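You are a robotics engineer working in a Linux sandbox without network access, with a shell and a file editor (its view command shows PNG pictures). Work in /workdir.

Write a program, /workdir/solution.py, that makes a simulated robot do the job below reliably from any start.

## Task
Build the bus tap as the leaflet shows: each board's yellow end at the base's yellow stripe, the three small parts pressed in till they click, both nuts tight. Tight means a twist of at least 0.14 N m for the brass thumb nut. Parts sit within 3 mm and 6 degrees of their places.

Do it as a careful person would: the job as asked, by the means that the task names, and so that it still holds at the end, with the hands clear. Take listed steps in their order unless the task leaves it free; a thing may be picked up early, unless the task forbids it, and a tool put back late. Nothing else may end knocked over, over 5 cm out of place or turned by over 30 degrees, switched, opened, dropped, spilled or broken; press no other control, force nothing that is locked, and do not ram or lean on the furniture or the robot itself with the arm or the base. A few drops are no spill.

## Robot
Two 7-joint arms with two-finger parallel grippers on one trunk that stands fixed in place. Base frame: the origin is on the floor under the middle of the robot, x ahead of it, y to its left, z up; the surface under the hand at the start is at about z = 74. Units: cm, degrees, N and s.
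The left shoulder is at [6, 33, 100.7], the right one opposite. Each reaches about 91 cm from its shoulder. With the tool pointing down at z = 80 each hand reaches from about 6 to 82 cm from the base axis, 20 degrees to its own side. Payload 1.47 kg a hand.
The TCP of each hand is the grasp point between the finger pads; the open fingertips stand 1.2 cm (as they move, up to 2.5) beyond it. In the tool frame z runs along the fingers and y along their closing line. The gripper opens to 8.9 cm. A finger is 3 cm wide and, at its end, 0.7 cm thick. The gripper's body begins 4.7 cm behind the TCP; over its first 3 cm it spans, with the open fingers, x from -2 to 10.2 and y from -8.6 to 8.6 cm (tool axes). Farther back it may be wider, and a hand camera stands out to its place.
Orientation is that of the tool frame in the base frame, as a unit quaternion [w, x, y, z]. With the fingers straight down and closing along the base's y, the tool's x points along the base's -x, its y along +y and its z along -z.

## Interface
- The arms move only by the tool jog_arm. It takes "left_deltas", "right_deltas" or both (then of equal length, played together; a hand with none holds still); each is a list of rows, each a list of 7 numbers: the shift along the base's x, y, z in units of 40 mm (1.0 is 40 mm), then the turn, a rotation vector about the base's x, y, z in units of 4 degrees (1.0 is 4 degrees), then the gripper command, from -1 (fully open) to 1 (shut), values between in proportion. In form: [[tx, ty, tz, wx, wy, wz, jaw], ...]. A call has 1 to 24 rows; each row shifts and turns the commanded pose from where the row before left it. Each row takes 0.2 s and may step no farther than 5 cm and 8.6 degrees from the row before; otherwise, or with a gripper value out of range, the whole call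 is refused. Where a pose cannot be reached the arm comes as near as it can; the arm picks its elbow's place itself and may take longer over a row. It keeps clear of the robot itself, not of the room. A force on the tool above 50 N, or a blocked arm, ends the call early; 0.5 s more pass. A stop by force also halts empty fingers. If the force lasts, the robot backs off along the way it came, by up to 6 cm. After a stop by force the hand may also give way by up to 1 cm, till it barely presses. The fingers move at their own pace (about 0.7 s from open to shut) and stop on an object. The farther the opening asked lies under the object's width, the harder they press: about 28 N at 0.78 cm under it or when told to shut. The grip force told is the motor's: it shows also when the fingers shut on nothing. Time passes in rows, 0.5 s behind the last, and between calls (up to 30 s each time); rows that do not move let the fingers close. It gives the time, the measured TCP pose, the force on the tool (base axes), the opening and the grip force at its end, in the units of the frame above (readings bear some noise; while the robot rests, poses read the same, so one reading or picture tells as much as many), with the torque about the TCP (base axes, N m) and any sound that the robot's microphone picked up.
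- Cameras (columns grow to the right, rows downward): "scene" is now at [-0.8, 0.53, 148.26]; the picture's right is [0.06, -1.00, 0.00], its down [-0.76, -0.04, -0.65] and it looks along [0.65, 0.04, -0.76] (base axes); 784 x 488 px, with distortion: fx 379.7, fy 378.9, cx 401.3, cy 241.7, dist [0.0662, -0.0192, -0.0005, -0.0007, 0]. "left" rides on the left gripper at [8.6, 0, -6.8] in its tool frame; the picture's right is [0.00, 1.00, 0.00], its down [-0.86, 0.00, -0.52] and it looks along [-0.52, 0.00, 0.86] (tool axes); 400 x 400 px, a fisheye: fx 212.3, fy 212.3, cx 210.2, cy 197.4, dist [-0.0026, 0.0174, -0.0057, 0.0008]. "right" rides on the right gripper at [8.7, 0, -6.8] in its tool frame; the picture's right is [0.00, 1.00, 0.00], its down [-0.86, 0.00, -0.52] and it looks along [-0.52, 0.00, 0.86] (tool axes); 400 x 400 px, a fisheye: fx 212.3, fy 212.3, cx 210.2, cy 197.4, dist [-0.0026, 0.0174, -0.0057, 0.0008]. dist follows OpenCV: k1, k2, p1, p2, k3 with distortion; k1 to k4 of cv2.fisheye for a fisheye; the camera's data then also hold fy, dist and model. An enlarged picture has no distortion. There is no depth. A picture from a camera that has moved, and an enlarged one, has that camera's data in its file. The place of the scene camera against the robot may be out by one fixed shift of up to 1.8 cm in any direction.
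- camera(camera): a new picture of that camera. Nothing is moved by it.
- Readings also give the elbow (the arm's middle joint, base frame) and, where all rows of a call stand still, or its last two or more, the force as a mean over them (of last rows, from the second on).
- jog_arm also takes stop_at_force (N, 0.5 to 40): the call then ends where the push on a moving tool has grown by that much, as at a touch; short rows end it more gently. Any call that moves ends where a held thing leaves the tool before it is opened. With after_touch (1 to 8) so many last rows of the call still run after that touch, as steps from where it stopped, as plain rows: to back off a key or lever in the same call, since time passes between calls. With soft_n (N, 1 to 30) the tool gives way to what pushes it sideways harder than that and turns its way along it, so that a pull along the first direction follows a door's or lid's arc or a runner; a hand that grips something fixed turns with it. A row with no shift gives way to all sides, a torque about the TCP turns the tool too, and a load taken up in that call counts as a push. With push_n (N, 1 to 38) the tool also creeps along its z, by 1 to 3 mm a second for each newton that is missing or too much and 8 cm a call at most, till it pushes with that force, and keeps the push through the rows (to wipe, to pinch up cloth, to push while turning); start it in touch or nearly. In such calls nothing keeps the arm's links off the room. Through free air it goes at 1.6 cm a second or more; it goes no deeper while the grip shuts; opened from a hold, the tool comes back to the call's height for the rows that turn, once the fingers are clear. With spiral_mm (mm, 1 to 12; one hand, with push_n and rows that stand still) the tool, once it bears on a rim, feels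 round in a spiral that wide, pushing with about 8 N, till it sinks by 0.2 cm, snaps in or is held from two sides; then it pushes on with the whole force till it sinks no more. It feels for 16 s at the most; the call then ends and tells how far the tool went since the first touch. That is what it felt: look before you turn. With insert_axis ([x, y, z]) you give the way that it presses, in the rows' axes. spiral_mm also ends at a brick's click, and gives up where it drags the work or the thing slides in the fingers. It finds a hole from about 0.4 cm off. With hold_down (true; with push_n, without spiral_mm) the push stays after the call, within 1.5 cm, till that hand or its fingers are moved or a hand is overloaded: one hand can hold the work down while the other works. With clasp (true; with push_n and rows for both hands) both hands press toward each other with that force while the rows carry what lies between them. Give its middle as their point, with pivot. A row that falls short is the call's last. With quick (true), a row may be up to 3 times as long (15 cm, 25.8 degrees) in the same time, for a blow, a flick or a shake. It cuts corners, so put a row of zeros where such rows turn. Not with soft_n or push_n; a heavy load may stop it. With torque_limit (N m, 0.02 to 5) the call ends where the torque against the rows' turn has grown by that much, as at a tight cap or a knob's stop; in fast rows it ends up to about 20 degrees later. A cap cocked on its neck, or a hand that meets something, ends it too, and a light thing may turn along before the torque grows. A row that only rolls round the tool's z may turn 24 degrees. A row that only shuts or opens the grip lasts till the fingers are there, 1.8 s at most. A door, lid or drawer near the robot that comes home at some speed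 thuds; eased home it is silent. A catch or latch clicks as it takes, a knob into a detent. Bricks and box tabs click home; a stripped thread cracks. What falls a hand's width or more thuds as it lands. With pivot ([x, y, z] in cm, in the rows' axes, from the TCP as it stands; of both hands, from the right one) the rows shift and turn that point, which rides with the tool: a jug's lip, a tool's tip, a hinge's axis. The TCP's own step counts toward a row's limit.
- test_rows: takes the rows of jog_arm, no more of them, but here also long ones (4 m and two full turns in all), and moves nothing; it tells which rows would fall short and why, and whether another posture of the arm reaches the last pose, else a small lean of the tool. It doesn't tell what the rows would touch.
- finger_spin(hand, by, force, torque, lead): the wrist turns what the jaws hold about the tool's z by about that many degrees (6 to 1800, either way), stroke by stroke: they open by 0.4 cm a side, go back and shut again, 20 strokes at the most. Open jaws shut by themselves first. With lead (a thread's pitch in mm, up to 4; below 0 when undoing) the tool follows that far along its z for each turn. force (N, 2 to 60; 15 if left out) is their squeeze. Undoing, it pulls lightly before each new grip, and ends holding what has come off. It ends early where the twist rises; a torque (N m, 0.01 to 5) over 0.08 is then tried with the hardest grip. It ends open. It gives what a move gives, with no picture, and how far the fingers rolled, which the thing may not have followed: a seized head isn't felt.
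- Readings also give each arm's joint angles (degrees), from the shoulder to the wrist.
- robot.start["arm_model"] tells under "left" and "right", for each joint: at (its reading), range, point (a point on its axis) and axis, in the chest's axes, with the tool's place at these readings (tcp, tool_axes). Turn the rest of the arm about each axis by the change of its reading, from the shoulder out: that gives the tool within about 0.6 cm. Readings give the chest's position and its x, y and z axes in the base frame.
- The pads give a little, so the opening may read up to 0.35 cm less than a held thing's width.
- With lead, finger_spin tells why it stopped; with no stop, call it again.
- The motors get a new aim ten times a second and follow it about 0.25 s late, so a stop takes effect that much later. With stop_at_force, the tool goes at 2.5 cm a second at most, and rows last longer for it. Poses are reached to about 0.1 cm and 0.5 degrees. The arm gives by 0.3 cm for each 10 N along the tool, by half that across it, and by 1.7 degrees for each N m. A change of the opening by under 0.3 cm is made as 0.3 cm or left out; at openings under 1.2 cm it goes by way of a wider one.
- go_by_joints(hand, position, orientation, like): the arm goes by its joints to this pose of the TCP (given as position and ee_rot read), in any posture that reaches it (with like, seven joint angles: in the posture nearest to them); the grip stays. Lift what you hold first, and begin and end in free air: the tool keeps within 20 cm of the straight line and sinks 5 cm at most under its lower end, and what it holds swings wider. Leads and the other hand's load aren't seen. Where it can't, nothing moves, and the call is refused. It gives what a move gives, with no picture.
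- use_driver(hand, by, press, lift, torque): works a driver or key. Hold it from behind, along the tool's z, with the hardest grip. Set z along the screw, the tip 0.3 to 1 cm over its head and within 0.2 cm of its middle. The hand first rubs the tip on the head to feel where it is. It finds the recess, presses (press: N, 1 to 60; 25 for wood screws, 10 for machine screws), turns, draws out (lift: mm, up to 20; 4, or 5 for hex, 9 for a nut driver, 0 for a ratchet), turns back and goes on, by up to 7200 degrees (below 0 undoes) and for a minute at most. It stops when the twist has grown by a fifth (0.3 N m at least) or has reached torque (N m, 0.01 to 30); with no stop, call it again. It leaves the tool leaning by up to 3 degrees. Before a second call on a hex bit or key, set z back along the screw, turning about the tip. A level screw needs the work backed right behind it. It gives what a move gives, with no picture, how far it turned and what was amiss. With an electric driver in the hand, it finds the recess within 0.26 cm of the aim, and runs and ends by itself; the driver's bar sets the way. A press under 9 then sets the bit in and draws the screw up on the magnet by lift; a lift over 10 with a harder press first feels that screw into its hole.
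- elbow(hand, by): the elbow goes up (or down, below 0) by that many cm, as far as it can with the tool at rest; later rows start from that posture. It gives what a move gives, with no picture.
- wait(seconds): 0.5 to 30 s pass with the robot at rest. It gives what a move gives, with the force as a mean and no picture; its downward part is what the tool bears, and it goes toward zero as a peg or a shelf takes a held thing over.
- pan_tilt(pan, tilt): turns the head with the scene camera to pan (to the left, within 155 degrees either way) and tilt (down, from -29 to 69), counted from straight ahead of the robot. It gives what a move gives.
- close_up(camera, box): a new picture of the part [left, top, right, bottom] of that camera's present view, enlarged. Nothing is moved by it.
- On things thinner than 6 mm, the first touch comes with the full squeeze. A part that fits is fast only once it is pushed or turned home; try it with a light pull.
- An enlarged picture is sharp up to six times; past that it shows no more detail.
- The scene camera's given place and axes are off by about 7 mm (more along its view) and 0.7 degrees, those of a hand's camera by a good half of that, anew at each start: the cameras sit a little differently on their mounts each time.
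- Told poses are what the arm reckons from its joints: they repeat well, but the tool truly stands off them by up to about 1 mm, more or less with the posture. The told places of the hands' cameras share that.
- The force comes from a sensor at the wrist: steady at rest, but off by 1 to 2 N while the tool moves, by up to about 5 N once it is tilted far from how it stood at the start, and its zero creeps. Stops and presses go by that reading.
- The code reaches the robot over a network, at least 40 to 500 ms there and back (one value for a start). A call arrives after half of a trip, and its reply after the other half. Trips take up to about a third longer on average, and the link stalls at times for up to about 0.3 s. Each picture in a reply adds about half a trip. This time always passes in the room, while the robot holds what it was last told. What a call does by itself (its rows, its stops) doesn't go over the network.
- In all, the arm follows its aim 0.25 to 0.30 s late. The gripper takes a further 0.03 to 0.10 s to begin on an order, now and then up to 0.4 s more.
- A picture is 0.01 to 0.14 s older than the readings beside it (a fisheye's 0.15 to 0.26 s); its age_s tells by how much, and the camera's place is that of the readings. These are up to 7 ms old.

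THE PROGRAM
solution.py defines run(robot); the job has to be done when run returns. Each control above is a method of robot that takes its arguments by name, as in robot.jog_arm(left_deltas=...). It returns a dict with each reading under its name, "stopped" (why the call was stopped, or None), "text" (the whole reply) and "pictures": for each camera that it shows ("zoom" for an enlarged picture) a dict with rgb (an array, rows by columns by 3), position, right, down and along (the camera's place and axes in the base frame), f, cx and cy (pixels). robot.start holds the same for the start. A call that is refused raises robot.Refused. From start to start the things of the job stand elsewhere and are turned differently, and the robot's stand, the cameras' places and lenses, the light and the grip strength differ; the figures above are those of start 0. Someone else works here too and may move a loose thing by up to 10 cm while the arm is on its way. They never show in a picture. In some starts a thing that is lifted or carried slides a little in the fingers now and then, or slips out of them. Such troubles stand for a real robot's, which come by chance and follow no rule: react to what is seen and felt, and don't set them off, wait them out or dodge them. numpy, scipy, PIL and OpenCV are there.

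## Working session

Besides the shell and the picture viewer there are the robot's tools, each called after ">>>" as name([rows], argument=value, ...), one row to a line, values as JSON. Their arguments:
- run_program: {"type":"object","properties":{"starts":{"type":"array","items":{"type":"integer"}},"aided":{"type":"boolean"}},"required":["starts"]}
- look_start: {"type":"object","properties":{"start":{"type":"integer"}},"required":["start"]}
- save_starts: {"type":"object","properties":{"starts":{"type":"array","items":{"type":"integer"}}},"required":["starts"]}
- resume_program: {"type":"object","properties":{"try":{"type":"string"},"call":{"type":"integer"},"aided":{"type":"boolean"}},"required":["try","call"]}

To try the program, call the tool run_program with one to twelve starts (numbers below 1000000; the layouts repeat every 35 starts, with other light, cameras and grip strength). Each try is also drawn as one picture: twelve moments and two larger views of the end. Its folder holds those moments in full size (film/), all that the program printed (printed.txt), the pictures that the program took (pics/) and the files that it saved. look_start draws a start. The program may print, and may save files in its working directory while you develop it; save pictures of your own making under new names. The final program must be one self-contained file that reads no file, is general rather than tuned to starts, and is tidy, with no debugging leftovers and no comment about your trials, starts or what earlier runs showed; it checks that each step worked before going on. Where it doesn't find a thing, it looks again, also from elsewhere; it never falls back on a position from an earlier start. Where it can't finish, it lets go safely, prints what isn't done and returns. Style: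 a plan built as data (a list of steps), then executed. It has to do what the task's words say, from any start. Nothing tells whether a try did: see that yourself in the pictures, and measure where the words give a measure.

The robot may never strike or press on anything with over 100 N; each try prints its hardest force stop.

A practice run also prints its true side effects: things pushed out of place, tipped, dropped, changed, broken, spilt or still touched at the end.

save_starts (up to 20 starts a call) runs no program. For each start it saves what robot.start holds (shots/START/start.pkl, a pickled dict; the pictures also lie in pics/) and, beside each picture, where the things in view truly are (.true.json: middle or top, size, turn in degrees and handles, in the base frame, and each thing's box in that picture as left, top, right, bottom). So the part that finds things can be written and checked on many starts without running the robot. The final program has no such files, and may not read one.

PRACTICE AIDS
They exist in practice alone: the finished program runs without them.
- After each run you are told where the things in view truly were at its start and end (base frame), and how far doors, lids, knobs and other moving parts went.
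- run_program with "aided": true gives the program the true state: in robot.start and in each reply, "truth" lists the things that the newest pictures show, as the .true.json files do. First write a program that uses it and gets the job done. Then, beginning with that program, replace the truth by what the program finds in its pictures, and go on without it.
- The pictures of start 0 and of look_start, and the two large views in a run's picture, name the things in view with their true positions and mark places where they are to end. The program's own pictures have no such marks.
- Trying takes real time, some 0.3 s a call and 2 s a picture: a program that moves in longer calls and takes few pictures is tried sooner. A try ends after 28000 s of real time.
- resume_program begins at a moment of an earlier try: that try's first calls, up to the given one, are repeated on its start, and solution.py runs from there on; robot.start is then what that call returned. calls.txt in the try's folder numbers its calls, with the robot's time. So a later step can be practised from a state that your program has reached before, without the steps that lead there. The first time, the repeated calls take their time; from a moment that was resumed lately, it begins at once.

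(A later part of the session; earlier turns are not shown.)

```bash
cd /workdir; cat src/g_grips.py src/c_parts.py; cat dev/trace.py dev/rec.py dev/replan.py
```

```text
# ---------------------------------------------------------------- grips

TIP_CLEARANCE = 0.15


@dataclass
class Grip:
    """The tool's pose in a part's frame, the part's width there, and how wide the fingers open for it."""
    pose: np.ndarray
    width: float
    opening: float
    cost: float


def grips(kind, holds, ups, tilts):
    """Grips, tilted about their closing axes, that keep the pads off the table with each of the axes up."""
    found = []
    for (axis, low, high), tilt, side in itertools.product(holds, tilts, (1, -1)):
        along = apply(turn(axis, tilt), -ups[0])
        across = np.cross(side * axis, along)
        if any(abs(axis @ up) > 0.1 or along @ up > -0.4 for up in ups):
            continue
        centre, extent = (np.array(high) + low) / 2, np.array(high) - low
        tips = []
        for offset in np.linspace(-0.9, 0.9, 7):
            tip = centre + offset * across
            room = [0.4 + (tip @ up + kind.height(up) - kind.ledge - TIP_CLEARANCE - 0.4 - 1.1 * abs(across @ up))
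                    / -(along @ up) for up in ups]
            depth = min(abs(along) @ extent / 2 - 0.2, *room)
            tips.append((min(depth, 0.5) - 0.25 * abs(offset), depth, tip))
        quality, depth, tip = max(tips, key=lambda option: option[0])
        width = extent @ abs(axis)
        cost = 0.5 - quality + 15 * (1 - abs(axis).max()) + (abs(tilt) / 40 if len(ups) == 1 else 0)
        for (back, play) in itertools.product((0, 0.3, 0.6), (1.2, 0.7)):
            if depth - back > -0.15:
                place = tip + (depth - back - fingertip(width)) * along
                found.append(Grip(frame(np.column_stack([across, side * axis, along]), place), width, width + play,
                                  cost + 2 * back + (1.2 - play)))
    return found


def ways_round(kind, pose, up):
    """The poses that are the same as this one and keep that axis up."""
    return [pose @ twin for twin in kind.twins if np.allclose(apply(twin, up), up)]


@dataclass
class Transfer:
    """A hand takes a part, lying at start, with a grip and brings it to the end."""
    cost: float
    hand: Hand
    grip: Grip
    start: np.ndarray
    end: np.ndarray
    final: bool = False


class Planner:
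    """Chooses how a part gets to its place: at once, or by way of a free spot, where it may be turned over."""

    def __init__(self, space, hands, kind):
        self.space, self.hands, self.kind = space, hands, kind
        self.fitting = grips(kind, kind.holds[:1], [Z], [0])

    def effort(self, hand, grip, pose, at_work=False):
        tool = pose @ grip.pose
        if self.space.blocks(tool @ shift(z=-5), grip.opening, at_work):
            return np.inf
        return self.space.effort(hand, tool, grip.opening, at_work) + abs(tool[1, 3] - 33 * hand.sign) / 60

    def transfer(self, choices, starts, ends, final=False):
        """The best transfer with one of these grips from one of the starts to one of the ends (cost, pose)."""
        best_ends = {}

        def rest(hand, grip, start):
            cost = self.effort(hand, grip, start)
            key = hand.side, id(grip)
            if cost < np.inf and key not in best_ends:
                best_ends[key] = cheapest(ends, lambda end: self.effort(hand, grip, end, final))
            return cost + best_ends[key][0] if best_ends.get(key) else np.inf

        options = [(grip.cost, hand, grip, start) for grip in choices for hand in self.hands for start in starts]
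        best = cheapest(options, rest)
        return best and Transfer(*best, best_ends[best[1].side, id(best[2])][1], final)

    def spots(self, count):
        """The roomiest places on the near side of the table, and how much their room falls short."""
        places = np.array(list(itertools.product(range(36, 54, 3), range(-39, 40, 3))), float)
        costs = 2 * ramp(under(self.space.room, places), 13, 3) + abs(abs(places[:, 1]) - 20) / 60
        chosen = []
        for index in np.argsort(costs):
            if len(chosen) < count and all(np.linalg.norm(places[index] - other) > 10 for _, other in chosen):
                chosen.append((costs[index], places[index]))
        return chosen

    def lying(self, up, place, yaw):
        return shift(*place, self.space.table + self.kind.height(up)) @ turn(Z, yaw) @ swing(up, Z)

    def staged(self, up, spots, next_grips):
        """The poses, with that axis up at the spots, from which one of the next grips can take the part."""
        ends = []
        for cost, place in spots:
            for yaw in range(0, 360, 45):
                pose = self.lying(up, place, yaw)
                best = cheapest([(grip.cost, hand, grip) for grip in next_grips[::6] for hand in self.hands],
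                                lambda hand, grip: self.effort(hand, grip, pose))
                if best:
                    ends.append((cost + best[0], pose))
        return ends

    def turning(self, up):
        """For a part with that axis up: the next axis to have up, and the grips that bring it there."""
        if up[2] > 0.5:
            return Z, self.fitting
        next_up = Z if up[2] > -0.5 else Y
        return next_up, grips(self.kind, self.kind.holds, [up, next_up], (-60, -55, -35, -30, 30, 35, 55, 60))

    def plan(self, pose, goals, moved):
        """The next transfer of a part that has to get from the pose to one of the goals; None if there is none."""
        pose, up = self.kind.tidied(pose)
        starts, (next_up, choices) = ways_round(self.kind, pose, up), self.turning(up)
        if up[2] > 0.5:
            onward = self.transfer(choices, starts, [(0, goal) for goal in goals], final=True)
        elif moved or (under(self.space.room, pose[:3, 3]) > 5 and pose[0, 3] < 56):
            spots = [(0, pose[:2, 3]), *self.spots(2)]
            onward = self.transfer(choices, starts, self.staged(next_up, spots, self.turning(next_up)[1]))
        else:
            onward = None
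        if onward and (moved or onward.cost < 5):
            return onward
        carrying = grips(self.kind, self.kind.holds, [up], (0, -15, 15, -30, 30, -45, 45))
        aside = self.transfer(carrying, starts, self.staged(up, self.spots(3), choices))
        return onward if not aside or (onward and onward.cost < aside.cost + 1) else aside

    def in_place(self, pose):
        """The best hand, grip and tool pose for working on a part of the assembly."""
        grip = self.fitting[0]
        best = cheapest([(0, hand, way_round) for hand in self.hands for way_round in ways_round(self.kind, pose, Z)],
                        lambda hand, way_round: self.effort(hand, grip, way_round, at_work=True))
        if not best:
            raise Trouble(f"no hand can reach the {self.kind.name}")
        return best[1], grip, best[2] @ grip.pose

    def refuge(self, hand):
        """A pose at a free spot in which the hand can leave the part that it holds."""
        grip, pose = Grip(inverse(hand.load.pose), hand.width, hand.width + 0.8, 0), hand.pose @ hand.load.pose
        up = max(self.kind.rests, key=lambda axis: pose[2, :3] @ axis)
        ends = [(cost, self.lying(up, place, yaw)) for cost, place in self.spots(5) for yaw in range(0, 360, 45)]
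        best = cheapest(ends, lambda end: self.effort(hand, grip, end))
        return best[1] if best else frame(pose[:3, :3], self.lying(up, self.spots(1)[0][1], 0)[:3, 3])


# ---------------------------------------------------------------- the kit

PLATE, STANDOFF, BOARD, SPACER = 1.0, 0.6, 0.16, 2.4      # thicknesses and heights
POST_X, POST_Y = 4.3, 2.0
TALL_POST, SHORT_POST = 7.0, 6.4
NUT_PITCH = 0.8                                           # mm
POSTS = list(itertools.product((-POST_X, POST_X), (-POST_Y, POST_Y)))
MODULE_X, PURPLE_X = 1.7, 1.5                             # the sockets' places along their boards
SOCKET_TOP = 0.98                                         # over a board's underside

# The lettering on a module reads from its long nose to its short one.
LETTERING = {
    "red": """......###..##.##..#.###..###.......
              ......##....#.#...#.##..#..##......
              ......#.#...###...#..####...#......
              ......#.#...###...#.#.####.##......
              ......##.....#....#..##..###.......""",
    "blue": """........###......#....#....#.......
               ......#######...###...##...#.......
               ......##...##..####...###..#.......
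               ......##.......####...###..#.......
               ......##.......##.##..######.......
               ......##......######..#..###.......
               ......##...##.#######.#..###.......
               .......#####..##...##.#...##.......
               ........###........................""",
}


def base_shape():
    """The origin lies on the plate, between the posts; the yellow stripe is at -x."""
    shape = Shape(0.25)
    shape.solid(oblong(-7.45, 7.45, -4.45, 4.45), -PLATE, 0)
    shape.mark(oblong(-7.33, 7.33, -4.34, 4.34), 0)
    shape.mark(oblong(-7.31, -5.78, -3.99, 3.99), 0)
    for x, y in POSTS:
        top, taper, tip = (TALL_POST, 0.1, 0.154) if x * y > 0 else (SHORT_POST, 0.4, 0.09)
        shape.prism(ring(x, y, 0.517, 6, 30), 0, STANDOFF)
        shape.prism(ring(x, y, 0.238, 16), STANDOFF, top - taper, top=False, foot=False)
        shape.mark(ring(x, y, tip, 8), top)
    shape.paint("yellow", [-6.9, -6.2], np.linspace(-3.6, 3.6, 10), [0], Z)
    shape.paint("grey", np.linspace(-3, 6.8, 6), np.linspace(-3, 3.9, 5), [0], Z)
    return shape


def board_shape(colour):
    """The origin lies on the underside, between the holes; the yellow end is at -x."""
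    shape = Shape(0.2)
    shape.prism(oblong(-5.62, 5.0, -2.8, 2.8), 0, BOARD)
    shape.edge([-4.97, -2.8, BOARD], [-4.97, 2.8, BOARD], Z, Z)
    for x, y in POSTS:
        shape.mark(ring(x, y, 0.315, 12), BOARD)
    shape.paint("yellow", [-5.3], np.linspace(-2.5, 2.5, 12), [BOARD], Z)
    shape.paint(colour, [-4.6, -3.6, 3.7, 4.6], [-1.2, -0.4, 0.4, 1.2], [BOARD], Z)
    shape.paint(colour, np.linspace(-3, 3, 6), [-2.55, 2.55], [BOARD], Z)
    if colour == "dark":
        for x in (-MODULE_X, MODULE_X):
            shape.prism(oblong(x - 1.505, x + 1.385, -0.64, 0.64), BOARD, SOCKET_TOP, foot=False)
            shape.mark(oblong(x - 1.365, x + 0.065, -0.5, 0.5), SOCKET_TOP)
            shape.mark(oblong(x + 0.385, x + 1.245, -0.5, 0.5), SOCKET_TOP)
            shape.paint("white", x + np.linspace(-1.3, 1.3, 4), [-0.55, 0.55], [SOCKET_TOP], Z)
    elif colour == "green":
        shape.prism(oblong(0.43, 2.55, -0.64, 0.64), BOARD, SOCKET_TOP)
        shape.mark(oblong(0.57, 2.41, -0.5, 0.5), SOCKET_TOP)
        shape.paint("dark", np.linspace(0.6, 2.4, 4), [-0.45, 0.45], [SOCKET_TOP], Z)
    else:
        shape.prism(oblong(-1.48, 1.48, -0.56, 0.56), BOARD, 1.5)
        for x in (-1, 0, 1):
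            shape.mark(ring(x, 0, 0.26, 8), 1.5)
        shape.paint("green", np.linspace(-1.3, 1.3, 6), [-0.4, 0.4], [1.5], Z)
    return shape


def plug_shape(colour, length, width, noses):
    shape = Shape(length / 22)
    low, high = [-length / 2, -width / 2, -0.3], [length / 2, width / 2, 1.0]
    shape.prism(oblong(low[0], high[0], low[1], high[1]), -0.3, 1.0, rounding=0.08)
    shape.paint_box(colour, low, high)
    for x0, x1 in noses:
        shape.prism(oblong(x0, x1, -0.36, 0.36), -1.0, -0.3, top=False, rounding=0.03)
        shape.paint_box("dark", [x0, -0.36, -1.0], [x1, 0.36, -0.3], 2)
    return shape


def spacer_shape():
    shape = Shape(0.15)
    top = SPACER / 2
    for y in (-POST_Y, POST_Y):
        shape.prism(ring(0, y, 0.59), -top, top)
        for side in (-1, 1):
            shape.mark(ring(0, y, 0.428, 12), side * top, side)
            shape.paint("dark", [-0.1, 0.1], [y - 0.1, y + 0.1], [side * top], side * Z)
    shape.prism(oblong(-0.47, 0.47, -1.55, 1.55), -top, top, rounding=0.05)
    edges = shape.edges
    shape.edges = edges[(abs(abs(edges[:, 1]) - 1.5) > 0.11) | (abs(edges[:, 0]) > 0.38)]
    shape.paint_box("white", [-0.47, -1.4, -top], [0.47, 1.4, top], 4)
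    return shape


def nut_shape():
    shape = Shape(0.15)
    shape.prism(ring(0, 0, 1.03), -0.7, 0.7)
    for side in (-1, 1):
        shape.mark(ring(0, 0, 0.28, 12), 0.7 * side, side)
        shape.paint("gleam", [-0.55, 0.55], [-0.55, 0, 0.55], [0.7 * side], side * Z)
        shape.paint("dark", [-0.06, 0.06], [-0.06, 0.06], [0.7 * side], side * Z)
    for x, y in ring(0, 0, 1.03, 8):
        shape.paint("brass", [x], [y], [0.3], unit([x, y, 0]))
    return shape


@dataclass(eq=False)
class Kind:
    """A kind of part."""
    name: str
    shape: Shape
    colour: str                      # what it is noticed by
    holds: tuple = ()                # (closing axis, low corner, high corner); it is fitted by the first
    rests: tuple = (Z,)              # which of its axes may point up when it lies about
    twins: tuple = (np.eye(4),)      # turns that leave it the same
    ledge: float = 0.0               # how high over its underside the fingertips have to stay
    round: bool = False              # whether its turn about its own z is of no account

    def __post_init__(self):
        self.size = np.ptp(self.shape.corners, axis=0).max()

    def height(self, up):
        """How high its origin is when it rests with that axis up."""
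        return -(self.shape.corners @ up).min()

    def resting(self, level, step, ups=None):
        """Its poses when it rests at that level, turned in steps of so many degrees."""
        poses = []
        for up in ups or self.rests:
            alike = sum(np.allclose(apply(twin, up), up) for twin in self.twins)
            poses += [shift(z=level + self.height(up)) @ turn(Z, yaw) @ swing(up, Z)
                      for yaw in np.arange(0, 360 / alike, step)]
        return poses

    def tidied(self, pose):
        """Of the poses that look the same, the one with a resting axis most nearly up; and that axis."""
        if self.round:
            pose = pose @ turn(Z, np.degrees(np.arctan2(pose[2, 1], pose[2, 0])))
        return max(((pose @ twin, up) for twin in self.twins for up in self.rests),
                   key=lambda pair: pair[0][2, :3] @ pair[1])


def board_kind(name, colour, noticed_by, x0, x1, half_width, top):
    block = [x0, -half_width, BOARD], [x1, half_width, top]
    return Kind(name, board_shape(colour), noticed_by, ((Y, *block), (X, *block)), ledge=BOARD + 0.05)


def plug_kind(name, colour, length, width, noses, twins=(np.eye(4),)):
    low, high = [-length / 2, -width / 2, -0.3], [length / 2, width / 2, 1.0]
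    return Kind(name, plug_shape(colour, length, width, noses), colour,
                ((Y, low, high), (X, low, high), (Z, [*low[:2], -1.0], high)), (Z, Y, -Y, X, -X, -Z), twins)


MODULE_NOSES = ((-1.16, -0.1), (0.56, 1.11))

BASE = Kind("base", base_shape(), "yellow")
BLACK = board_kind("black board", "dark", "yellow", -3.21, 3.09, 0.64, SOCKET_TOP)
GREEN = board_kind("green board", "green", "green", 0.43, 2.55, 0.64, SOCKET_TOP)
BROWN = board_kind("brown board", "brown", "green", -1.48, 1.48, 0.56, 1.5)
BOARDS = BLACK, GREEN, BROWN
BLUE = plug_kind("blue module", "blue", 2.8, 2.0, MODULE_NOSES)
RED = plug_kind("red module", "red", 2.8, 2.0, MODULE_NOSES)
PURPLE = plug_kind("purple plug", "purple", 2.0, 1.3, ((-0.72, 0.72),), (np.eye(4), turn(Z, 180)))
BAR = Kind("spacer", spacer_shape(), "white",
           ((Y, [-0.5, -2.59, -0.5], [0.5, 2.59, 1.2]), (X, [-0.48, -1.5, -0.9], [0.48, 1.5, 1.2]),
            *((apply(turn(Z, skew), Y), [-0.1, -2.59, -0.5], [0.1, 2.59, 1.2]) for skew in (-30, -18, 18, 30))),
           (Z, X), (np.eye(4), *(turn(axis, 180) for axis in (X, Y, Z))))
NUT = Kind("nut", nut_shape(), "brass", ((Y, [-0.9, -1.03, -0.7], [0.9, 1.03, 0.7]),), (Z, X),
           tuple(turn(Z, yaw) @ turn(X, flip) for flip in (0, 180) for yaw in range(0, 360, 30)), round=True)




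# ======== dev trace (not part of the final program)
import pickle, time, traceback, sys
from PIL import Image
np.set_printoptions(precision=2, suppress=True, linewidth=200)
_L = open('log.txt', 'w'); _T0 = time.time(); _S = dict(n=0, calls=0, clock=0, truth=[], rec=[], builder=None)
def _say(*a): print(f"[{_S['calls']} t{_S['clock']:.0f} r{time.time()-_T0:.0f}]", *a, file=_L, flush=True)
def _p(p): return f"{p[:3,3]}/{Rotation.from_matrix(p[:3,:3]).as_euler('ZYX',degrees=True).round(1)}" if p is not None else 'None'
def _tp(p):
    s=swing(p[:3,2],-Z); q=s@p
    return f"{p[:3,3]} yaw{np.degrees(np.arctan2(-q[1,0],-q[0,0])):.0f} tilt{angle_between(p[:3,2],-Z):.0f}"
def _true(kind, pose):
    key = {'base':'tap base','black board':'black int','green board':'green dri','brown board':'brown','blue module':'blue trans','red module':'red iso','purple plug':'purple','spacer':'spacer bar','nut':'thumb nut'}[kind.name]
    c = apply(pose, (kind.shape.corners.min(0)+kind.shape.corners.max(0))/2)
    ts = sorted((t for t in _S['truth'] if key in t['name']), key=lambda t: np.linalg.norm(c-t['centre']))
    return f"  TRUE d{np.array(ts[0]['centre'])-c} yaw{ts[0]['yaw']} tilt{ts[0]['tilt']}" if ts else ''
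class _Robot:
    def __init__(s, r): s._r = r; s.start = r.start; s.Refused = r.Refused
    def __getattr__(s, name):
        def call(**k):
            _S['calls'] += 1; r = getattr(s._r, name)(**k); _S['clock'] = r.get('clock', _S['clock'])
            if 'truth' in r and r.get('pictures'): _S['truth'] = r['truth']
            h = 'left' if 'left_deltas' in k or k.get('hand') == 'left' else 'right'
            if name == 'test_rows' and 'short' in r['text']: _say('    TEST', r['text'][:200])
            _S['last'] = r.get('text', '')
            if name in ('jog_arm', 'finger_spin', 'go_by_joints') and (r['stopped'] or r.get('heard') or 'push_n' in k or name == 'finger_spin' or 0):
                _say('    ', name, h, {a: b for a, b in k.items() if 'deltas' not in a and a not in ('insert_axis','soft_n','hand','position','orientation','like','lead')}, r[h+'_position'], 'F', r[h+'_contact_force'], 'T', r[h+'_wrist_torque'], 'w', r[h+'_width'], (r['stopped'] or '')[:90], r.get('heard') or '', [l for l in r['text'].splitlines() if 'roll' in l] if name == 'finger_spin' else '')
            return r
        return call
def _wrap(owner, name, after=None, before=None):
    f = owner[name] if isinstance(owner, dict) else getattr(owner, name)
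    def g(*a, **k):
        m = before(*a, **k) if before else None
        try: r = f(*a, **k)
        except Trouble as t:
            _say('!!', name, t, *((_S['last'][:700].replace(chr(10), '; '),) if name == 'follow' else ())); raise
        except Exception:
            _say('!!!', name, traceback.format_exc()[-600:]); raise
        if after: after(r, m, *a, **k)
        return r
    if isinstance(owner, dict): owner[name] = g
    else: setattr(owner, name, g)
    return g
def _tag(view, m, *a, **k):
    _S['n'] += 1; view.id = _S['calls']
def _keep(what, kind, pose, views, **more):
    _S['rec'].append(dict(what=what, kind=kind.name, pose=pose, call=_S['calls'], truth=_S['truth'], views=[dict(id=v.id, focal=v.focal, centre=v.centre, told=v.told, correction=v.correction, planes=None if v.screen is None else v.screen.planes, white=_S['builder'].head.white if v.size[0] > 400 else None) for v in views], **more))
    pickle.dump(_S['rec'], open('rec.pkl', 'wb'))
_wrap(Hand, 'look', _tag); _wrap(Head, 'look', _tag)
def _rec(r, m, kind, views, *a):
    _say('  recognise', kind.name, [v.id for v in views], 'scene' if views[0].size[0] > 400 else '', f'{r[0]:.2f}', np.array(support(kind.shape, r[1], views)), f'{lettering(kind, r[1], views):.2f}' if kind.colour in LETTERING else '', _p(r[1]), _true(kind, r[1])); _keep('recognise', kind, r[1], views, place=a[0], table=a[1], spread=a[2])
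_wrap(globals(), 'recognise', _rec)
def _cc(r, m, sightings, height=None):
    s = as_step(r[0]); _say('  calibration', np.degrees(s[:3]), s[3:], _p(r[1]), _true(BASE, r[1]))
    for v, p in sightings if height else []:
        e = as_step(inverse(r[1]) @ v.told @ r[0] @ inverse(v.pose) @ p); _say('     ', v.id, np.degrees(e[:3]), e[3:], np.array(support(BASE.shape, p, [v]))); _keep('calibrate', BASE, p, [v])
_wrap(globals(), 'camera_correction', _cc)
_wrap(Planner, 'plan', lambda t, m, *a: _say('  plan', *((t.hand.side, 'FINAL' if t.final else 'stage', f'cost {t.cost:.2f} w{t.grip.width:.1f} o{t.grip.opening:.1f} gc{t.grip.cost:.2f}', _tp(t.start @ t.grip.pose), '->', _tp(t.end @ t.grip.pose)) if t else ('NONE',)), f'{time.time()-m:.1f}s'), lambda *a: time.time())
_wrap(Builder, 'carry_out', None, lambda b, step: (_S.update(builder=b), _S.pop('seated', 0), _say('=====', step.action.__name__, step.kind.name, np.array(step.place), step.begun)))
_wrap(Bench, 'find_base', lambda r, m, b: _say('table', round(b.table, 2)), lambda b: _S.update(builder=b))
_wrap(Bench, 'check_base', lambda r, m, b: gap(m, b.base)[0] > 0 and _say('  BASE ANEW', _p(m), _p(b.base), _true(BASE, b.base)), lambda b: b.base.copy())
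_wrap(Bench, 'seen_from_hand', lambda r, m, b, kind, point, *a: _say('  from hand', np.array(point), [_p(p) for p in r]))
_wrap(Builder, 'pick', lambda r, m, b, t, kind, *a: _say('  picked', t.hand.read('width'), 'offset', as_step(t.hand.load.pose @ t.grip.pose)[3:], t.hand.read('joint angles').round()))
def _ml(r, old, hand, view, *a):
    e = as_step(inverse(old) @ hand.load.pose); k = hand.load.kind; p = hand.pose @ hand.load.pose
    _say('  load', view.id, 'moved', hand.load.pose[:3, 3] - old[:3, 3], np.degrees(old[:3,:3] @ e[:3]).round(1), np.array(support(k.shape, p, [view])), _true(k, p)); _keep('load', k, p, [view], tool=hand.pose, old=old, width=hand.load.width)
_wrap(Hand, 'measure_load', _ml, lambda hand, view, *a: hand.load.pose.copy())
def _tr(r, old, b, view, board=None, far=False):
    e = as_step(inverse(old) @ b.base); f = as_step(inverse(b.base) @ r)
    v = view.past(b.assembly(without=BASE).moved(b.base))
    _say('  track', view.id, 'far' if far else '', e[3:5], np.degrees(e[2]).round(2), np.array(support(BASE.shape, b.base, [v])), *(('board', f[3:5], np.degrees(f[2]).round(2)) if board else ()), _true(BASE, b.base)); _keep('track', BASE, b.base, [v])
_wrap(Bench, 'track', _tr, lambda b, *a, **k: b.base.copy())
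def _lu(r, m, b, hand, step, slot, lift):
    e = inverse(b.base) @ hand.pose @ inverse(r) @ b.base; _S['seated'] = r
    _say('  lined up: off', apply(inverse(frame(b.base[:3,:3])), hand.pose[:3,3] - r[:3,3]) - [0,0,lift], np.degrees(as_step(e)[:3]).round(1), hand.read('joint angles').round())
_wrap(Builder, 'line_up', _lu)
for _n in ('press', 'seek'): _wrap(Hand, _n, lambda r, m, hand, *a, _n=_n: 'seated' in _S and _say('      off', _n, apply(inverse(frame(_S['builder'].base[:3,:3])), hand.pose[:3,3] - _S['seated'][:3,3]), np.degrees(as_step(_S['seated'] @ inverse(hand.pose))[:3]).round(1)))
_wrap(Builder, 'seating', lambda r, m, *a: _say('  seating', round(r, 2)))
_wrap(Hand, 'follow')
_wrap(Hand, 'open', lambda r, m, hand, w: np.linalg.norm(m[1]) > 4 and _say('      opened', hand.pose[:3, 3] - m[0][:3, 3], m[1], hand.read('contact_force')), lambda hand, w: (hand.pose, hand.read('contact_force')))
_merit = merit
def merit(kind, pose, views):
    r = _merit(kind, pose, views); who = sys._getframe(1).f_code.co_name
    if who in ('pick', 'is_seated', 'sight_base', 'seating'):
        b = _S['builder']; _say('   merit', who, views[0].id, f'{r:.2f}', np.array(support(kind.shape, pose, views)), _p(inverse(b.base) @ pose if 'seat' in who else pose), _true(kind, pose)); _keep(who, kind, pose, views)
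    return r
_run = run
def run(robot):
    global plan
    full = plan()
    plan = lambda: full[:LIMIT or None]
    try: _run(_Robot(robot))
    except Exception: _say(traceback.format_exc()); print('CRASH', traceback.format_exc()[-400:])
    _say('end'); print('calls', _S['calls'], 'clock', _S['clock'], 'real', round(time.time()-_T0))
exec(open('/workdir/dev/off.py').read())
from PIL import Image
KINDS={k.name:k for k in (BASE,BLACK,GREEN,BROWN,BLUE,RED,PURPLE,BAR,NUT)}
KEY={'base':'tap base','black board':'black int','green board':'green dri','brown board':'brown','blue module':'blue trans','red module':'red iso','purple plug':'purple','spacer':'spacer bar','nut':'thumb nut'}
def recs(run): return pickle.load(open(f'/workdir/runs/{run}/rec.pkl','rb'))
def zoom(run,call):
    calls=[int(l.split()[0]) for l in open(f'/workdir/runs/{run}/calls.txt') if 'close_up' in l]
    files=sorted(glob.glob(f'/workdir/runs/{run}/pics/*zoom.png'),key=lambda f:int(f.split('/')[-1].split('_')[0]))
    return files[calls.index(call)]
def rview(run,d):
    rgb=np.array(Image.open(zoom(run,d['id'])).convert('RGB'))
    if d['white'] is not None: rgb=whitened(rgb,d['white'])
    sc=None
    if d['planes'] is not None: sc=Shape(); sc.planes=d['planes']
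    v=View(rgb,d['focal'],d['centre'],d['told'],d['correction'],sc); v.id=d['id']; return v
def truth(r):
    kind=KINDS[r['kind']]; c=apply(r['pose'],(kind.shape.corners.min(0)+kind.shape.corners.max(0))/2)
    ts=sorted((t for t in r['truth'] if KEY[kind.name] in t['name']),key=lambda t:np.linalg.norm(c-t['centre']))
    return (ts[0],np.array(ts[0]['centre'])-c) if ts else (None,None)
def save(ims,cols,path='/tmp/g.png'):
    h=max(i.shape[0] for i in ims); w=max(i.shape[1] for i in ims)
    out=np.zeros((h*-(-len(ims)//cols),w*cols,3),np.uint8)
    for n,i in enumerate(ims): out[n//cols*h:n//cols*h+i.shape[0],n%cols*w:n%cols*w+i.shape[1]]=i
    Image.fromarray(out).save(path)
import json
class Fake:
    def __init__(s,n): s.start=pickle.load(open(f'/workdir/shots/{n}/start.pkl','rb'))
def hands_of(n): r=Fake(n); return [Hand(r,s) for s in('left','right')]
def scene(run,call,like):
    f=zoom(run,call); j=json.load(open(f[:-3]+'json'))
    return View(whitened(np.array(Image.open(f).convert('RGB')),like['white']),j['f'],(j['cx'],j['cy']),told_pose(j),like['correction'])
# rebuild the space of a run at a call, for planning offline
exec(open('/workdir/dev/rec.py').read())
def space_at(run,call,table=None):
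    R=recs(run); n=int(run.split('start')[1])%35
    like=[v for r in R if r['call']<=call for v in r['views'] if v['white'] is not None][-1]
    calls=[int(l.split()[0]) for l in open(f'/workdir/runs/{run}/calls.txt') if 'close_up' in l]
    for c in [c for c in calls if c<=call][::-1]:
        j=json.load(open(zoom(run,c)[:-3]+'json'))
        if j['position'][2]>140 and j['f']<1500: break
    ov=scene(run,c,like); base=[r['pose'] for r in R if r['what']=='track' and r['call']<=call][-1]
    return ov,base,base[2,3]-1.1,hands_of(n),R,c
```

```bash
cd /workdir; cat src/d_vision.py; ls runs | tail -20
```

```text
# ---------------------------------------------------------------- vision

# hue, how far it may be off, least saturation
HUES = {"red": (1, 14, 0.45), "blue": (221, 12, 0.5), "purple": (272, 26, 0.33),
        "yellow": (44, 10, 0.47), "brass": (43, 12, 0.47), "brown": (29, 11, 0.47),
        "green": (134, 17, 0.3), "teal": (185, 13, 0.45)}
BINS = 8


def ramp(value, low, high):
    return np.clip((value - low) / (high - low), 0, 1)


def orthonormal(matrix):
    left, _, right = np.linalg.svd(matrix)
    return left @ right


def told_pose(picture):
    axes = np.column_stack([picture["right"], picture["down"], picture["along"]])
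    return frame(orthonormal(axes), picture["position"])


def whitened(rgb, white):
    """The picture without the colour cast that this white shows."""
    return np.clip(rgb * (np.mean(white) / np.asarray(white)), 0, 255).astype(np.uint8)


class View:
    """An undistorted picture, with the pose of its camera and what stood in its way."""

    def __init__(self, rgb, focal, centre, told, correction, screen=None, level=None):
        self.rgb, self.focal, self.centre = rgb, focal, np.asarray(centre, float)
        self.told, self.correction, self.screen = told, correction, screen
        self.size = np.array(rgb.shape[1::-1])
        self.smooth = cv2.GaussianBlur(rgb.astype(np.float32), (0, 0), 0.7)
        self.hsv = cv2.cvtColor(self.smooth / 255, cv2.COLOR_RGB2HSV)
        self.level = level or float(np.percentile(self.hsv[::4, ::4, 2], 70))
        self.tints = {}

    @property
    def pose(self):
        return self.told @ self.correction

    @property
    def eye(self):
        return self.pose[:3, 3]

    def project(self, points):
        local = apply(inverse(self.pose), points)
        return self.centre + self.focal * local[..., :2] / np.maximum(local[..., 2:], 0.1)

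    def on_level(self, pixels, z):
        """Where the rays through these pixels meet the height z."""
        flat = (np.asarray(pixels, float) - self.centre) / self.focal
        rays = np.concatenate([flat, np.ones_like(flat[..., :1])], -1) @ self.pose[:3, :3].T
        return self.eye + rays * (z - self.eye[2]) / np.minimum(rays[..., 2:], -0.05)

    def scale(self, point):
        """Pixels per cm at that point."""
        return self.focal / max(apply(inverse(self.pose), point)[2], 1.0)

    def inside(self, pixels, margin=0):
        return ((pixels >= margin) & (pixels <= self.size - 1 - margin)).all(-1)

    def patch(self, point, radius, scale):
        """The part round a point, resampled to that many pixels per cm."""
        factor, half = scale / self.scale(point), int(radius * scale)
        offset = half - factor * self.project(point)
        rgb = cv2.GaussianBlur(self.rgb, (0, 0), 0.4 / factor) if factor < 0.8 else self.rgb
        rgb = cv2.warpAffine(rgb, np.c_[factor * np.eye(2), offset], (2 * half + 1, 2 * half + 1),
                             borderMode=cv2.BORDER_REPLICATE)
        return View(rgb, self.focal * factor, self.centre * factor + offset, self.told,
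                    self.correction, self.screen, self.level)

    def past(self, shape):
        """The same view, knowing that this shape is in the way as well."""
        view = copy.copy(self)
        view.screen = shape if self.screen is None else self.screen + shape
        return view

    def tint(self, colour):
        """For each pixel, from 0 to 1, how well it has that colour."""
        if colour not in self.tints:
            hue, saturation, value = np.moveaxis(self.hsv, -1, 0)
            value = value / self.level
            if colour == "dark":
                match = ramp(value, 0.62, 0.42) * ramp(saturation * value, 0.3, 0.2)
            elif colour == "white":
                match = ramp(saturation, 0.27, 0.18) * ramp(value, 0.7, 0.95)
            elif colour == "gleam":
                match = np.maximum(self.tint("brass"), ramp(abs(hue - 57), 17, 12) * ramp(self.hsv[..., 2], 0.8, 0.88))
            elif colour == "grey":
                match = ramp(saturation, 0.27, 0.18) * ramp(value, 0.3, 0.45)
            else:
                middle, width, least = HUES[colour]
                match = (ramp(abs((hue - middle + 180) % 360 - 180), 1.3 * width, 0.7 * width)
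                         * ramp(saturation, least - 0.05, least + 0.05) * ramp(value, 0.08, 0.16))
            self.tints[colour] = match.astype(np.float32)
        return self.tints[colour]

    def clutter(self):
        """Which pixels show something else than the plain colours of the table and its mats."""
        light = np.log(self.smooth + 8)
        cells = np.clip(np.rint((light[..., ::2] - light[..., 1:2]) / 0.05).astype(int) + 30, 0, 60)
        cells = cells[..., 0] * 61 + cells[..., 1]
        shares = np.bincount(cells.ravel(), minlength=61 * 61).reshape(61, 61) / cells.size
        common = ndimage.maximum_filter(ndimage.gaussian_filter(shares, 0.8), 3) > 0.004
        plain = common.ravel()[cells] & (self.hsv[..., 1] > 0.2) & (self.hsv[..., 2] > 0.3 * self.level)
        return ndimage.binary_opening(~plain, np.ones((3, 3)))

    def silhouette(self, shape, pose, margin):
        """Which pixels a shape covers, grown (or shrunk) by the margin in cm."""
        mask = np.zeros(self.rgb.shape[:2], np.uint8)
        corners = apply(pose, shape.corners)
        outline = cv2.convexHull(np.rint(self.project(corners)).astype(np.int32))
        cv2.fillConvexPoly(mask, outline, 1)
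        cv2.polylines(mask, [outline], True, int(margin >= 0), max(1, int(2 * abs(margin) * self.scale(corners[0]))))
        return mask > 0

    def sample(self, image, pixels):
        pixels = np.atleast_2d(pixels).astype(np.float32)
        grid = pixels if pixels.ndim == 3 else pixels[None]
        values = cv2.remap(image, grid[..., 0], grid[..., 1], cv2.INTER_LINEAR,
                           borderMode=cv2.BORDER_REPLICATE)
        return values if pixels.ndim == 3 else values[0]

    def sees(self, points, pixels, margin=3):
        seen = self.inside(pixels, margin)
        if self.screen is not None and seen.any():
            seen[seen] = ~self.screen.hides(points[seen], self.eye, 0.06)
        return seen

    def outline(self, shape, pose):
        """A shape's visible edge points (its own frame), their pixels and the normals there."""
        points, tangents = shape.outline(apply(inverse(pose), self.eye))
        world = apply(pose, points)
        pixels = self.project(world)
        along = self.project(apply(pose, points + 0.01 * tangents)) - pixels
        seen = self.sees(world, pixels) & (np.linalg.norm(along, axis=1) > 0.002 * self.scale(pose[:3, 3]))
        return points[seen], pixels[seen], unit(along[seen, ::-1] * [1, -1])

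    def spots(self, shape, pose):
        """The pixels, colours and weights of a shape's visible spots; each colour weighs alike."""
        eye, points = apply(inverse(pose), self.eye), shape.spots[:, :3]
        facing = (unit(eye - points) * shape.spots[:, 3:]).sum(1)
        world = apply(pose, points)
        pixels = self.project(world)
        seen = (facing > 0.25) & ~shape.hides(points, eye, -0.04) & self.sees(world, pixels, 0)
        colours, weights = shape.colours[seen], facing[seen] ** 2
        for colour in set(colours):
            weights[colours == colour] /= max(weights[colours == colour].sum(), 2.0)
        return pixels[seen], colours, weights / max(weights.sum(), 1e-6)


class Match:
    """A shape's edge points, each paired with the nearest clear edge in a view."""

    def __init__(self, view, shape, pose, reach):
        self.view = view
        self.points, pixels, self.normals = view.outline(shape, pose)
        self.offsets = self.weights = np.zeros(len(pixels))
        if len(pixels):
            self.offsets, strength = self.nearest_edges(pixels, reach)
            self.weights = np.minimum(strength / 20, 1)
        self.found = pixels + self.offsets[:, None] * self.normals

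    def nearest_edges(self, pixels, reach):
        steps = np.arange(-int(reach) - 2, int(reach) + 2.1)
        lines = pixels[:, None] + steps[:, None] * self.normals[:, None]
        aside = 1.2 * (self.normals[:, ::-1] * [1, -1])[:, None]
        profile = sum(self.view.sample(self.view.smooth, lines + k * aside) for k in (-1, 0, 1)) / 3
        slope = np.linalg.norm(profile[:, 2:] - profile[:, :-2], axis=2) / 2
        before, here, after = slope[:, :-2], slope[:, 1:-1], slope[:, 2:]
        peaks = (here >= before) & (here > after) & (here > 3)
        merit = peaks * np.sqrt(here) * np.exp(-2 * (steps[2:-2] / reach) ** 2)
        best = np.arange(len(pixels)), merit.argmax(1)
        a, b, c = before[best], here[best], after[best]
        offsets = steps[2:-2][best[1]] + 0.5 * (a - c) / np.minimum(a - 2 * b + c, -1e-6)
        return np.where(peaks[best], offsets, reach), b * peaks[best]

    def misses(self, pose):
        """The pixel errors at a pose, and their slopes for nudges of the part and the camera."""
        view = self.view
        relative = inverse(view.pose) @ pose
        local = apply(relative, self.points)
        flat = local[:, :2] / local[:, 2:]
        errors = ((self.found - view.centre - view.focal * flat) * self.normals).sum(1)
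        pull = view.focal / local[:, 2:] * np.c_[self.normals, -(self.normals * flat).sum(1)]
        own = pull @ relative[:3, :3]
        return errors, np.c_[np.cross(self.points, own), own], -np.c_[np.cross(local, pull), pull]


def leeway(pose, place=(9, 9, 9), angle=(60, 60, 60), axes=np.eye(3)):
    """A belief in a pose, within so many cm along and degrees about the given axes."""
    change = np.kron(np.eye(2), axes.T @ pose[:3, :3])
    return pose, change.T @ np.diag(np.r_[np.radians(angle), place] ** -2.0) @ change


def fit(shape, pose, views, belief=None, reach=0.3):
    """Refine a pose, which is right to within the reach (cm), by the edges in the views."""
    expected, firmness = belief or leeway(pose, (1, 1, 1), (20, 20, 20))
    scales = [view.scale(pose[:3, 3]) for view in views]
    for share in (1, 0.7, 0.45, 0.3, 0.15, 0):
        reaches = [max(2.5, share * reach * scale) for scale in scales]
        matches = [Match(view, shape, pose, pixels) for view, pixels in zip(views, reaches)]
        for softness in (0.6, 0.4, 0.25):
            normal, push = firmness.copy(), -firmness @ as_step(inverse(expected) @ pose)
            for match, pixels in zip(matches, reaches):
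                errors, slopes, _ = match.misses(pose)
                weights = 0.5 * match.weights / (1 + (errors / (softness * pixels)) ** 2)
                normal += slopes.T @ (slopes * weights[:, None])
                push += slopes.T @ (errors * weights)
            pose = pose @ nudge(np.linalg.solve(normal, push))
    return pose


def support(shape, pose, views, slack=1.2):
    """How well, from 0 to 1, the views bear out a shape's edges and its colours at a pose."""
    edges, colours = [], []
    for view in views:
        match = Match(view, shape, pose, 3 * slack)
        pixels, names, weights = view.spots(shape, pose)
        if len(match.points) < 12 or not len(pixels):
            return 0.0, 0.0
        edges.append(np.mean(ramp(match.weights, 0.1, 0.3) / (1 + (match.offsets / slack) ** 4)))
        colours.append(sum(view.sample(view.tint(name), pixels[names == name]) @ weights[names == name]
                           for name in set(names)))
    return float(np.mean(edges)), float(np.mean(colours))


def best_fit(shape, starts, views, place, angle, reaches=(0.25, 0.6)):
    """Of the fits from these starts, each within that leeway, the one that the views bear out best."""
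    poses = [fit(shape, start, views, leeway(start, place, angle), reach) for start in starts for reach in reaches]
    return max(poses, key=lambda pose: support(shape, pose, views)[0])


def edge_maps(view):
    """For each direction, how clear an edge that way lies at or beside each pixel."""
    dx, dy = (cv2.Sobel(view.smooth, cv2.CV_32F, *order) / 8 for order in ((1, 0), (0, 1)))
    xx, xy, yy = (dx * dx).sum(2), (dx * dy).sum(2), (dy * dy).sum(2)
    clear, angle = ramp(np.sqrt(xx + yy), 3, 18), 0.5 * np.arctan2(2 * xy, xx - yy)
    maps = [(clear * np.cos(angle - np.pi * k / BINS) ** 6).astype(np.float32) for k in range(BINS)]
    return [0.5 * (image + cv2.dilate(image, np.ones((3, 3), np.uint8))) for image in maps]


def slide(view, shape, poses, spread):
    """Slide each pose level, by up to the spread, to where it matches best; returns scores and poses."""
    places, size = np.array(poses)[:, :3, 3], np.linalg.norm(shape.corners, axis=1).max()
    scale, centre = np.clip(24 / size, 5.5, 16), places.mean(0)
    patch = view.patch(centre, 1.25 * (size + np.linalg.norm(places - centre, axis=1).max()) + spread + 1, scale)
    reach, names = int(np.ceil(spread * scale)), sorted(set(shape.colours))
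    maps = np.pad(np.stack(edge_maps(patch) + [patch.tint(name) for name in names]),
                  ((0, 0), (reach, reach), (reach, reach)))
    windows = np.lib.stride_tricks.sliding_window_view(maps, (2 * reach + 1,) * 2, (1, 2))
    results = []
    for pose in poses:
        _, pixels, normals = patch.outline(shape, pose)
        dots, colours, weights = patch.spots(shape, pose)
        if len(pixels) < 12 or not len(dots):
            results.append((0.0, pose))
            continue
        stride = 1 + len(pixels) // 120
        pixels, normals = pixels[::stride], normals[::stride]
        bins = np.rint(np.arctan2(normals[:, 1], normals[:, 0]) * BINS / np.pi).astype(int) % BINS
        layers = np.r_[bins, BINS + np.searchsorted(names, colours)]
        columns, rows = np.rint(np.clip(np.vstack([pixels, dots]), 0, patch.size - 1)).astype(int).T
        weights = np.r_[np.full(len(bins), 0.6 / len(bins)), 0.4 * weights].astype(np.float32)
        score = np.tensordot(weights, windows[layers, rows, columns], 1)
        offset = np.array(np.unravel_index(score.argmax(), score.shape)[::-1]) - reach
        moved = pose.copy()
        moved[:3, 3] = patch.on_level(patch.project(pose[:3, 3]) + offset, pose[2, 3])
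        results.append((float(score.max()), moved))
    return results


def search(shape, poses, views, spread):
    """Slide the poses in every view and put them where the views agree; the best come first."""
    results = []
    for pose, slid in zip(poses, zip(*(slide(view, shape, poses, spread) for view in views))):
        scores, places = [score for score, _ in slid], [moved[:3, 3] for _, moved in slid]
        rays = [unit(place - view.eye) for place, view in zip(places, views)]
        across = [np.eye(3) - np.outer(ray, ray) for ray in rays] + [0.01 * np.outer(Z, Z)]
        place = np.linalg.solve(sum(across), sum(a @ p for a, p in zip(across, [*places, pose[:3, 3]])))
        miss = sum(np.linalg.norm(a @ (p - place)) for a, p in zip(across, places))
        results.append((np.mean(scores) - 0.1 * miss, frame(pose[:3, :3], place)))
    return sorted(results, key=lambda result: -result[0])


def lettering(kind, pose, views):
    """How much better a module's top reads the right way round than the wrong way."""
    rows = np.array([[letter == "#" for letter in row] for row in LETTERING[kind.colour].split()], float)
    rows = np.pad(rows, ((2, 2), (0, 0)))
    down, across = (np.indices(rows.shape) - (np.array(rows.shape)[:, None, None] - 1) / 2) * 0.08
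    points = apply(pose, np.dstack([across, -down, np.ones_like(down)]))
    lead = 0.0
    for view in views:
        if unit(view.eye - pose[:3, 3]) @ pose[:3, 2] > 0.3:
            seen = view.sample(view.smooth, view.project(points)).min(2)
            ways = [np.corrcoef(seen.ravel() + 1e-6 * across.ravel(), way.ravel())[0, 1]
                    for way in (rows, rows[::-1, ::-1])]
            lead += ways[0] - ways[1]
    return lead


def merit(kind, pose, views):
    """How convincing, up to about 1, it is that the kind lies at the pose."""
    scores = []
    for view in views:
        seen = fit(kind.shape, pose, [view], leeway(pose, (0.05,) * 3, (0.2,) * 3), 0.12) if len(views) > 1 else pose
        edges, colours = support(kind.shape, seen, [view])
        reading = lettering(kind, seen, [view]) if kind.colour in LETTERING else 0
        scores.append(0.7 * edges + 0.3 * colours + 0.2 * reading)
    return float(np.mean(scores))


def refit(kind, pose, views, table, reach=0.2):
    """Refine the pose of a loose part; if it lies about level on the table, it is taken to."""
    pose, up = kind.tidied(fit(kind.shape, pose, views, leeway(pose, (1, 1, 0.5), (10, 10, 20)), reach))
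    upward = apply(frame(pose[:3, :3]), up)
    if angle_between(upward, Z) < 1 + 12 / kind.size and kind.holds:
        level = turned_in_place(swing(upward, Z), pose)
        if abs(level[2, 3] - table - kind.height(up)) < 0.4:
            level[2, 3] = table + kind.height(up)
        pose = fit(kind.shape, pose, views, leeway(level, (1, 1, 0.1), (0.5, 0.5, 20)), 0.1)
    return pose


def coverage(shape, poses, view):
    """For each of some rival poses, how much of what stands out from the table it accounts for."""
    masks, clutter = np.array([view.silhouette(shape, pose, 0) for pose in poses]), view.clutter()
    return ((masks & clutter).sum((1, 2)) - 0.5 * (masks & ~clutter).sum((1, 2))) / max(masks.any(0).sum(), 1)


def recognise(kind, views, place, table, spread):
    """The merit and the pose of the kind's best match near a place, however it rests or leans."""
    resting = [shift(*place[:2]) @ pose for pose in kind.resting(table, 10)]
    guesses = []
    for _, pose in search(kind.shape, resting, views, spread):
        if len(guesses) < 4 and all(gap(pose, other)[1] > 25 for other in guesses):
            guesses.append(pose)
    tilts = [turn([*axis, 0], tilt) for tilt in (10, 20, 30) for axis in ring(0, 0, 1, 8)]
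    for pose in guesses[:3]:
        leaning = [turned_in_place(tilt, pose) for tilt in tilts]
        guesses.append(search(kind.shape, leaning, views, 0.6 + 0.1 * kind.size)[0][1])
    poses = [refit(kind, pose, views, table, 0.2 + 0.03 * kind.size) for pose in guesses]
    sunk = [table - apply(pose, kind.shape.corners)[:, 2].min() for pose in poses]
    merits = [merit(kind, pose, views) for pose in poses] - 0.4 * ramp(np.array(sunk), 0.4, 1.4)
    best = np.argmax(merits + 0.4 * np.mean([coverage(kind.shape, poses, view) for view in views], 0))
    return merits[best], poses[best]


def camera_correction(sightings, height=None):
    """From where one thing seems to lie in each view: the camera's mounting error, and the true pose."""
    first = sightings[0][1]

    def errors(values):
        correction, pose = nudge(values[:6]), first @ nudge(values[6:])
        steps = [as_step(inverse(pose) @ view.told @ correction @ inverse(view.pose) @ seen)
                 for view, seen in sightings]
        return np.r_[(steps / np.repeat([0.004, 0.05], 3)).ravel(), values[:6] / np.repeat([0.012, 0.4], 3),
                     0 if height is None else (pose[2, 3] - height) / 0.01]

    values = optimize.least_squares(errors, np.zeros(12), loss="soft_l1", x_scale="jac").x
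    return nudge(values[:6]), first @ nudge(values[6:])


def held_pose(kind, view, tool, expected, pivot):
    """The pose of a part between the pads, where it may have slid down or turned; None if it isn't there.

    One view shows well in which direction it lies but not how far off, so that follows from the grip.
    """
    def fitted(drop, angle):
        start = shift(z=-drop) @ turned_in_place(turn(tool[:3, 1], angle), expected, pivot)
        belief = leeway(start, (0.2, 0.05, 0.2), (0.3, 4 if angle else 0.4, 0.7), tool[:3, :3])
        pose = fit(kind.shape, start, [view], belief, 0.2)
        likely = (0.1 if drop else 0.2) if not angle else (0 if gap(pose, expected)[1] > 4 else -1)
        return support(kind.shape, pose, [view])[0] + likely - 0.2 * gap(pose, start)[0], pose

    score, seen = max(itertools.starmap(fitted, itertools.product((-0.3, 0, 0.3, 0.6), (-16, -8, 0, 8, 16))),
                      key=lambda result: result[0])
    if kind.round:
        seen = turned_in_place(swing(expected[:3, 2], seen[:3, 2]), frame(expected[:3, :3], seen[:3, 3]))
    towards = turned_in_place(frame(seen[:3, :3] @ expected[:3, :3].T), expected, pivot)[:3, 3] - view.eye
    ray = unit(seen[:3, 3] - view.eye)
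    slid = 2 * max(0, np.linalg.norm(np.cross(towards, ray)) - 0.1)
    weighted = ray / [0.06 ** 2, 0.06 ** 2, 0.06 ** 2 + slid ** 2]
    return frame(seen[:3, :3], view.eye + ray * (weighted @ towards) / (weighted @ ray)) if score > 0.5 else None


028_start3
028_start8
028_start9
029_start8
030_start0
030_start17
030_start2
030_start4
031_start53
031_start56
031_start57
031_start60
032_start49
032_start51
032_start65
032_start69
032_start73
032_start77
032_start78
032_start91
```

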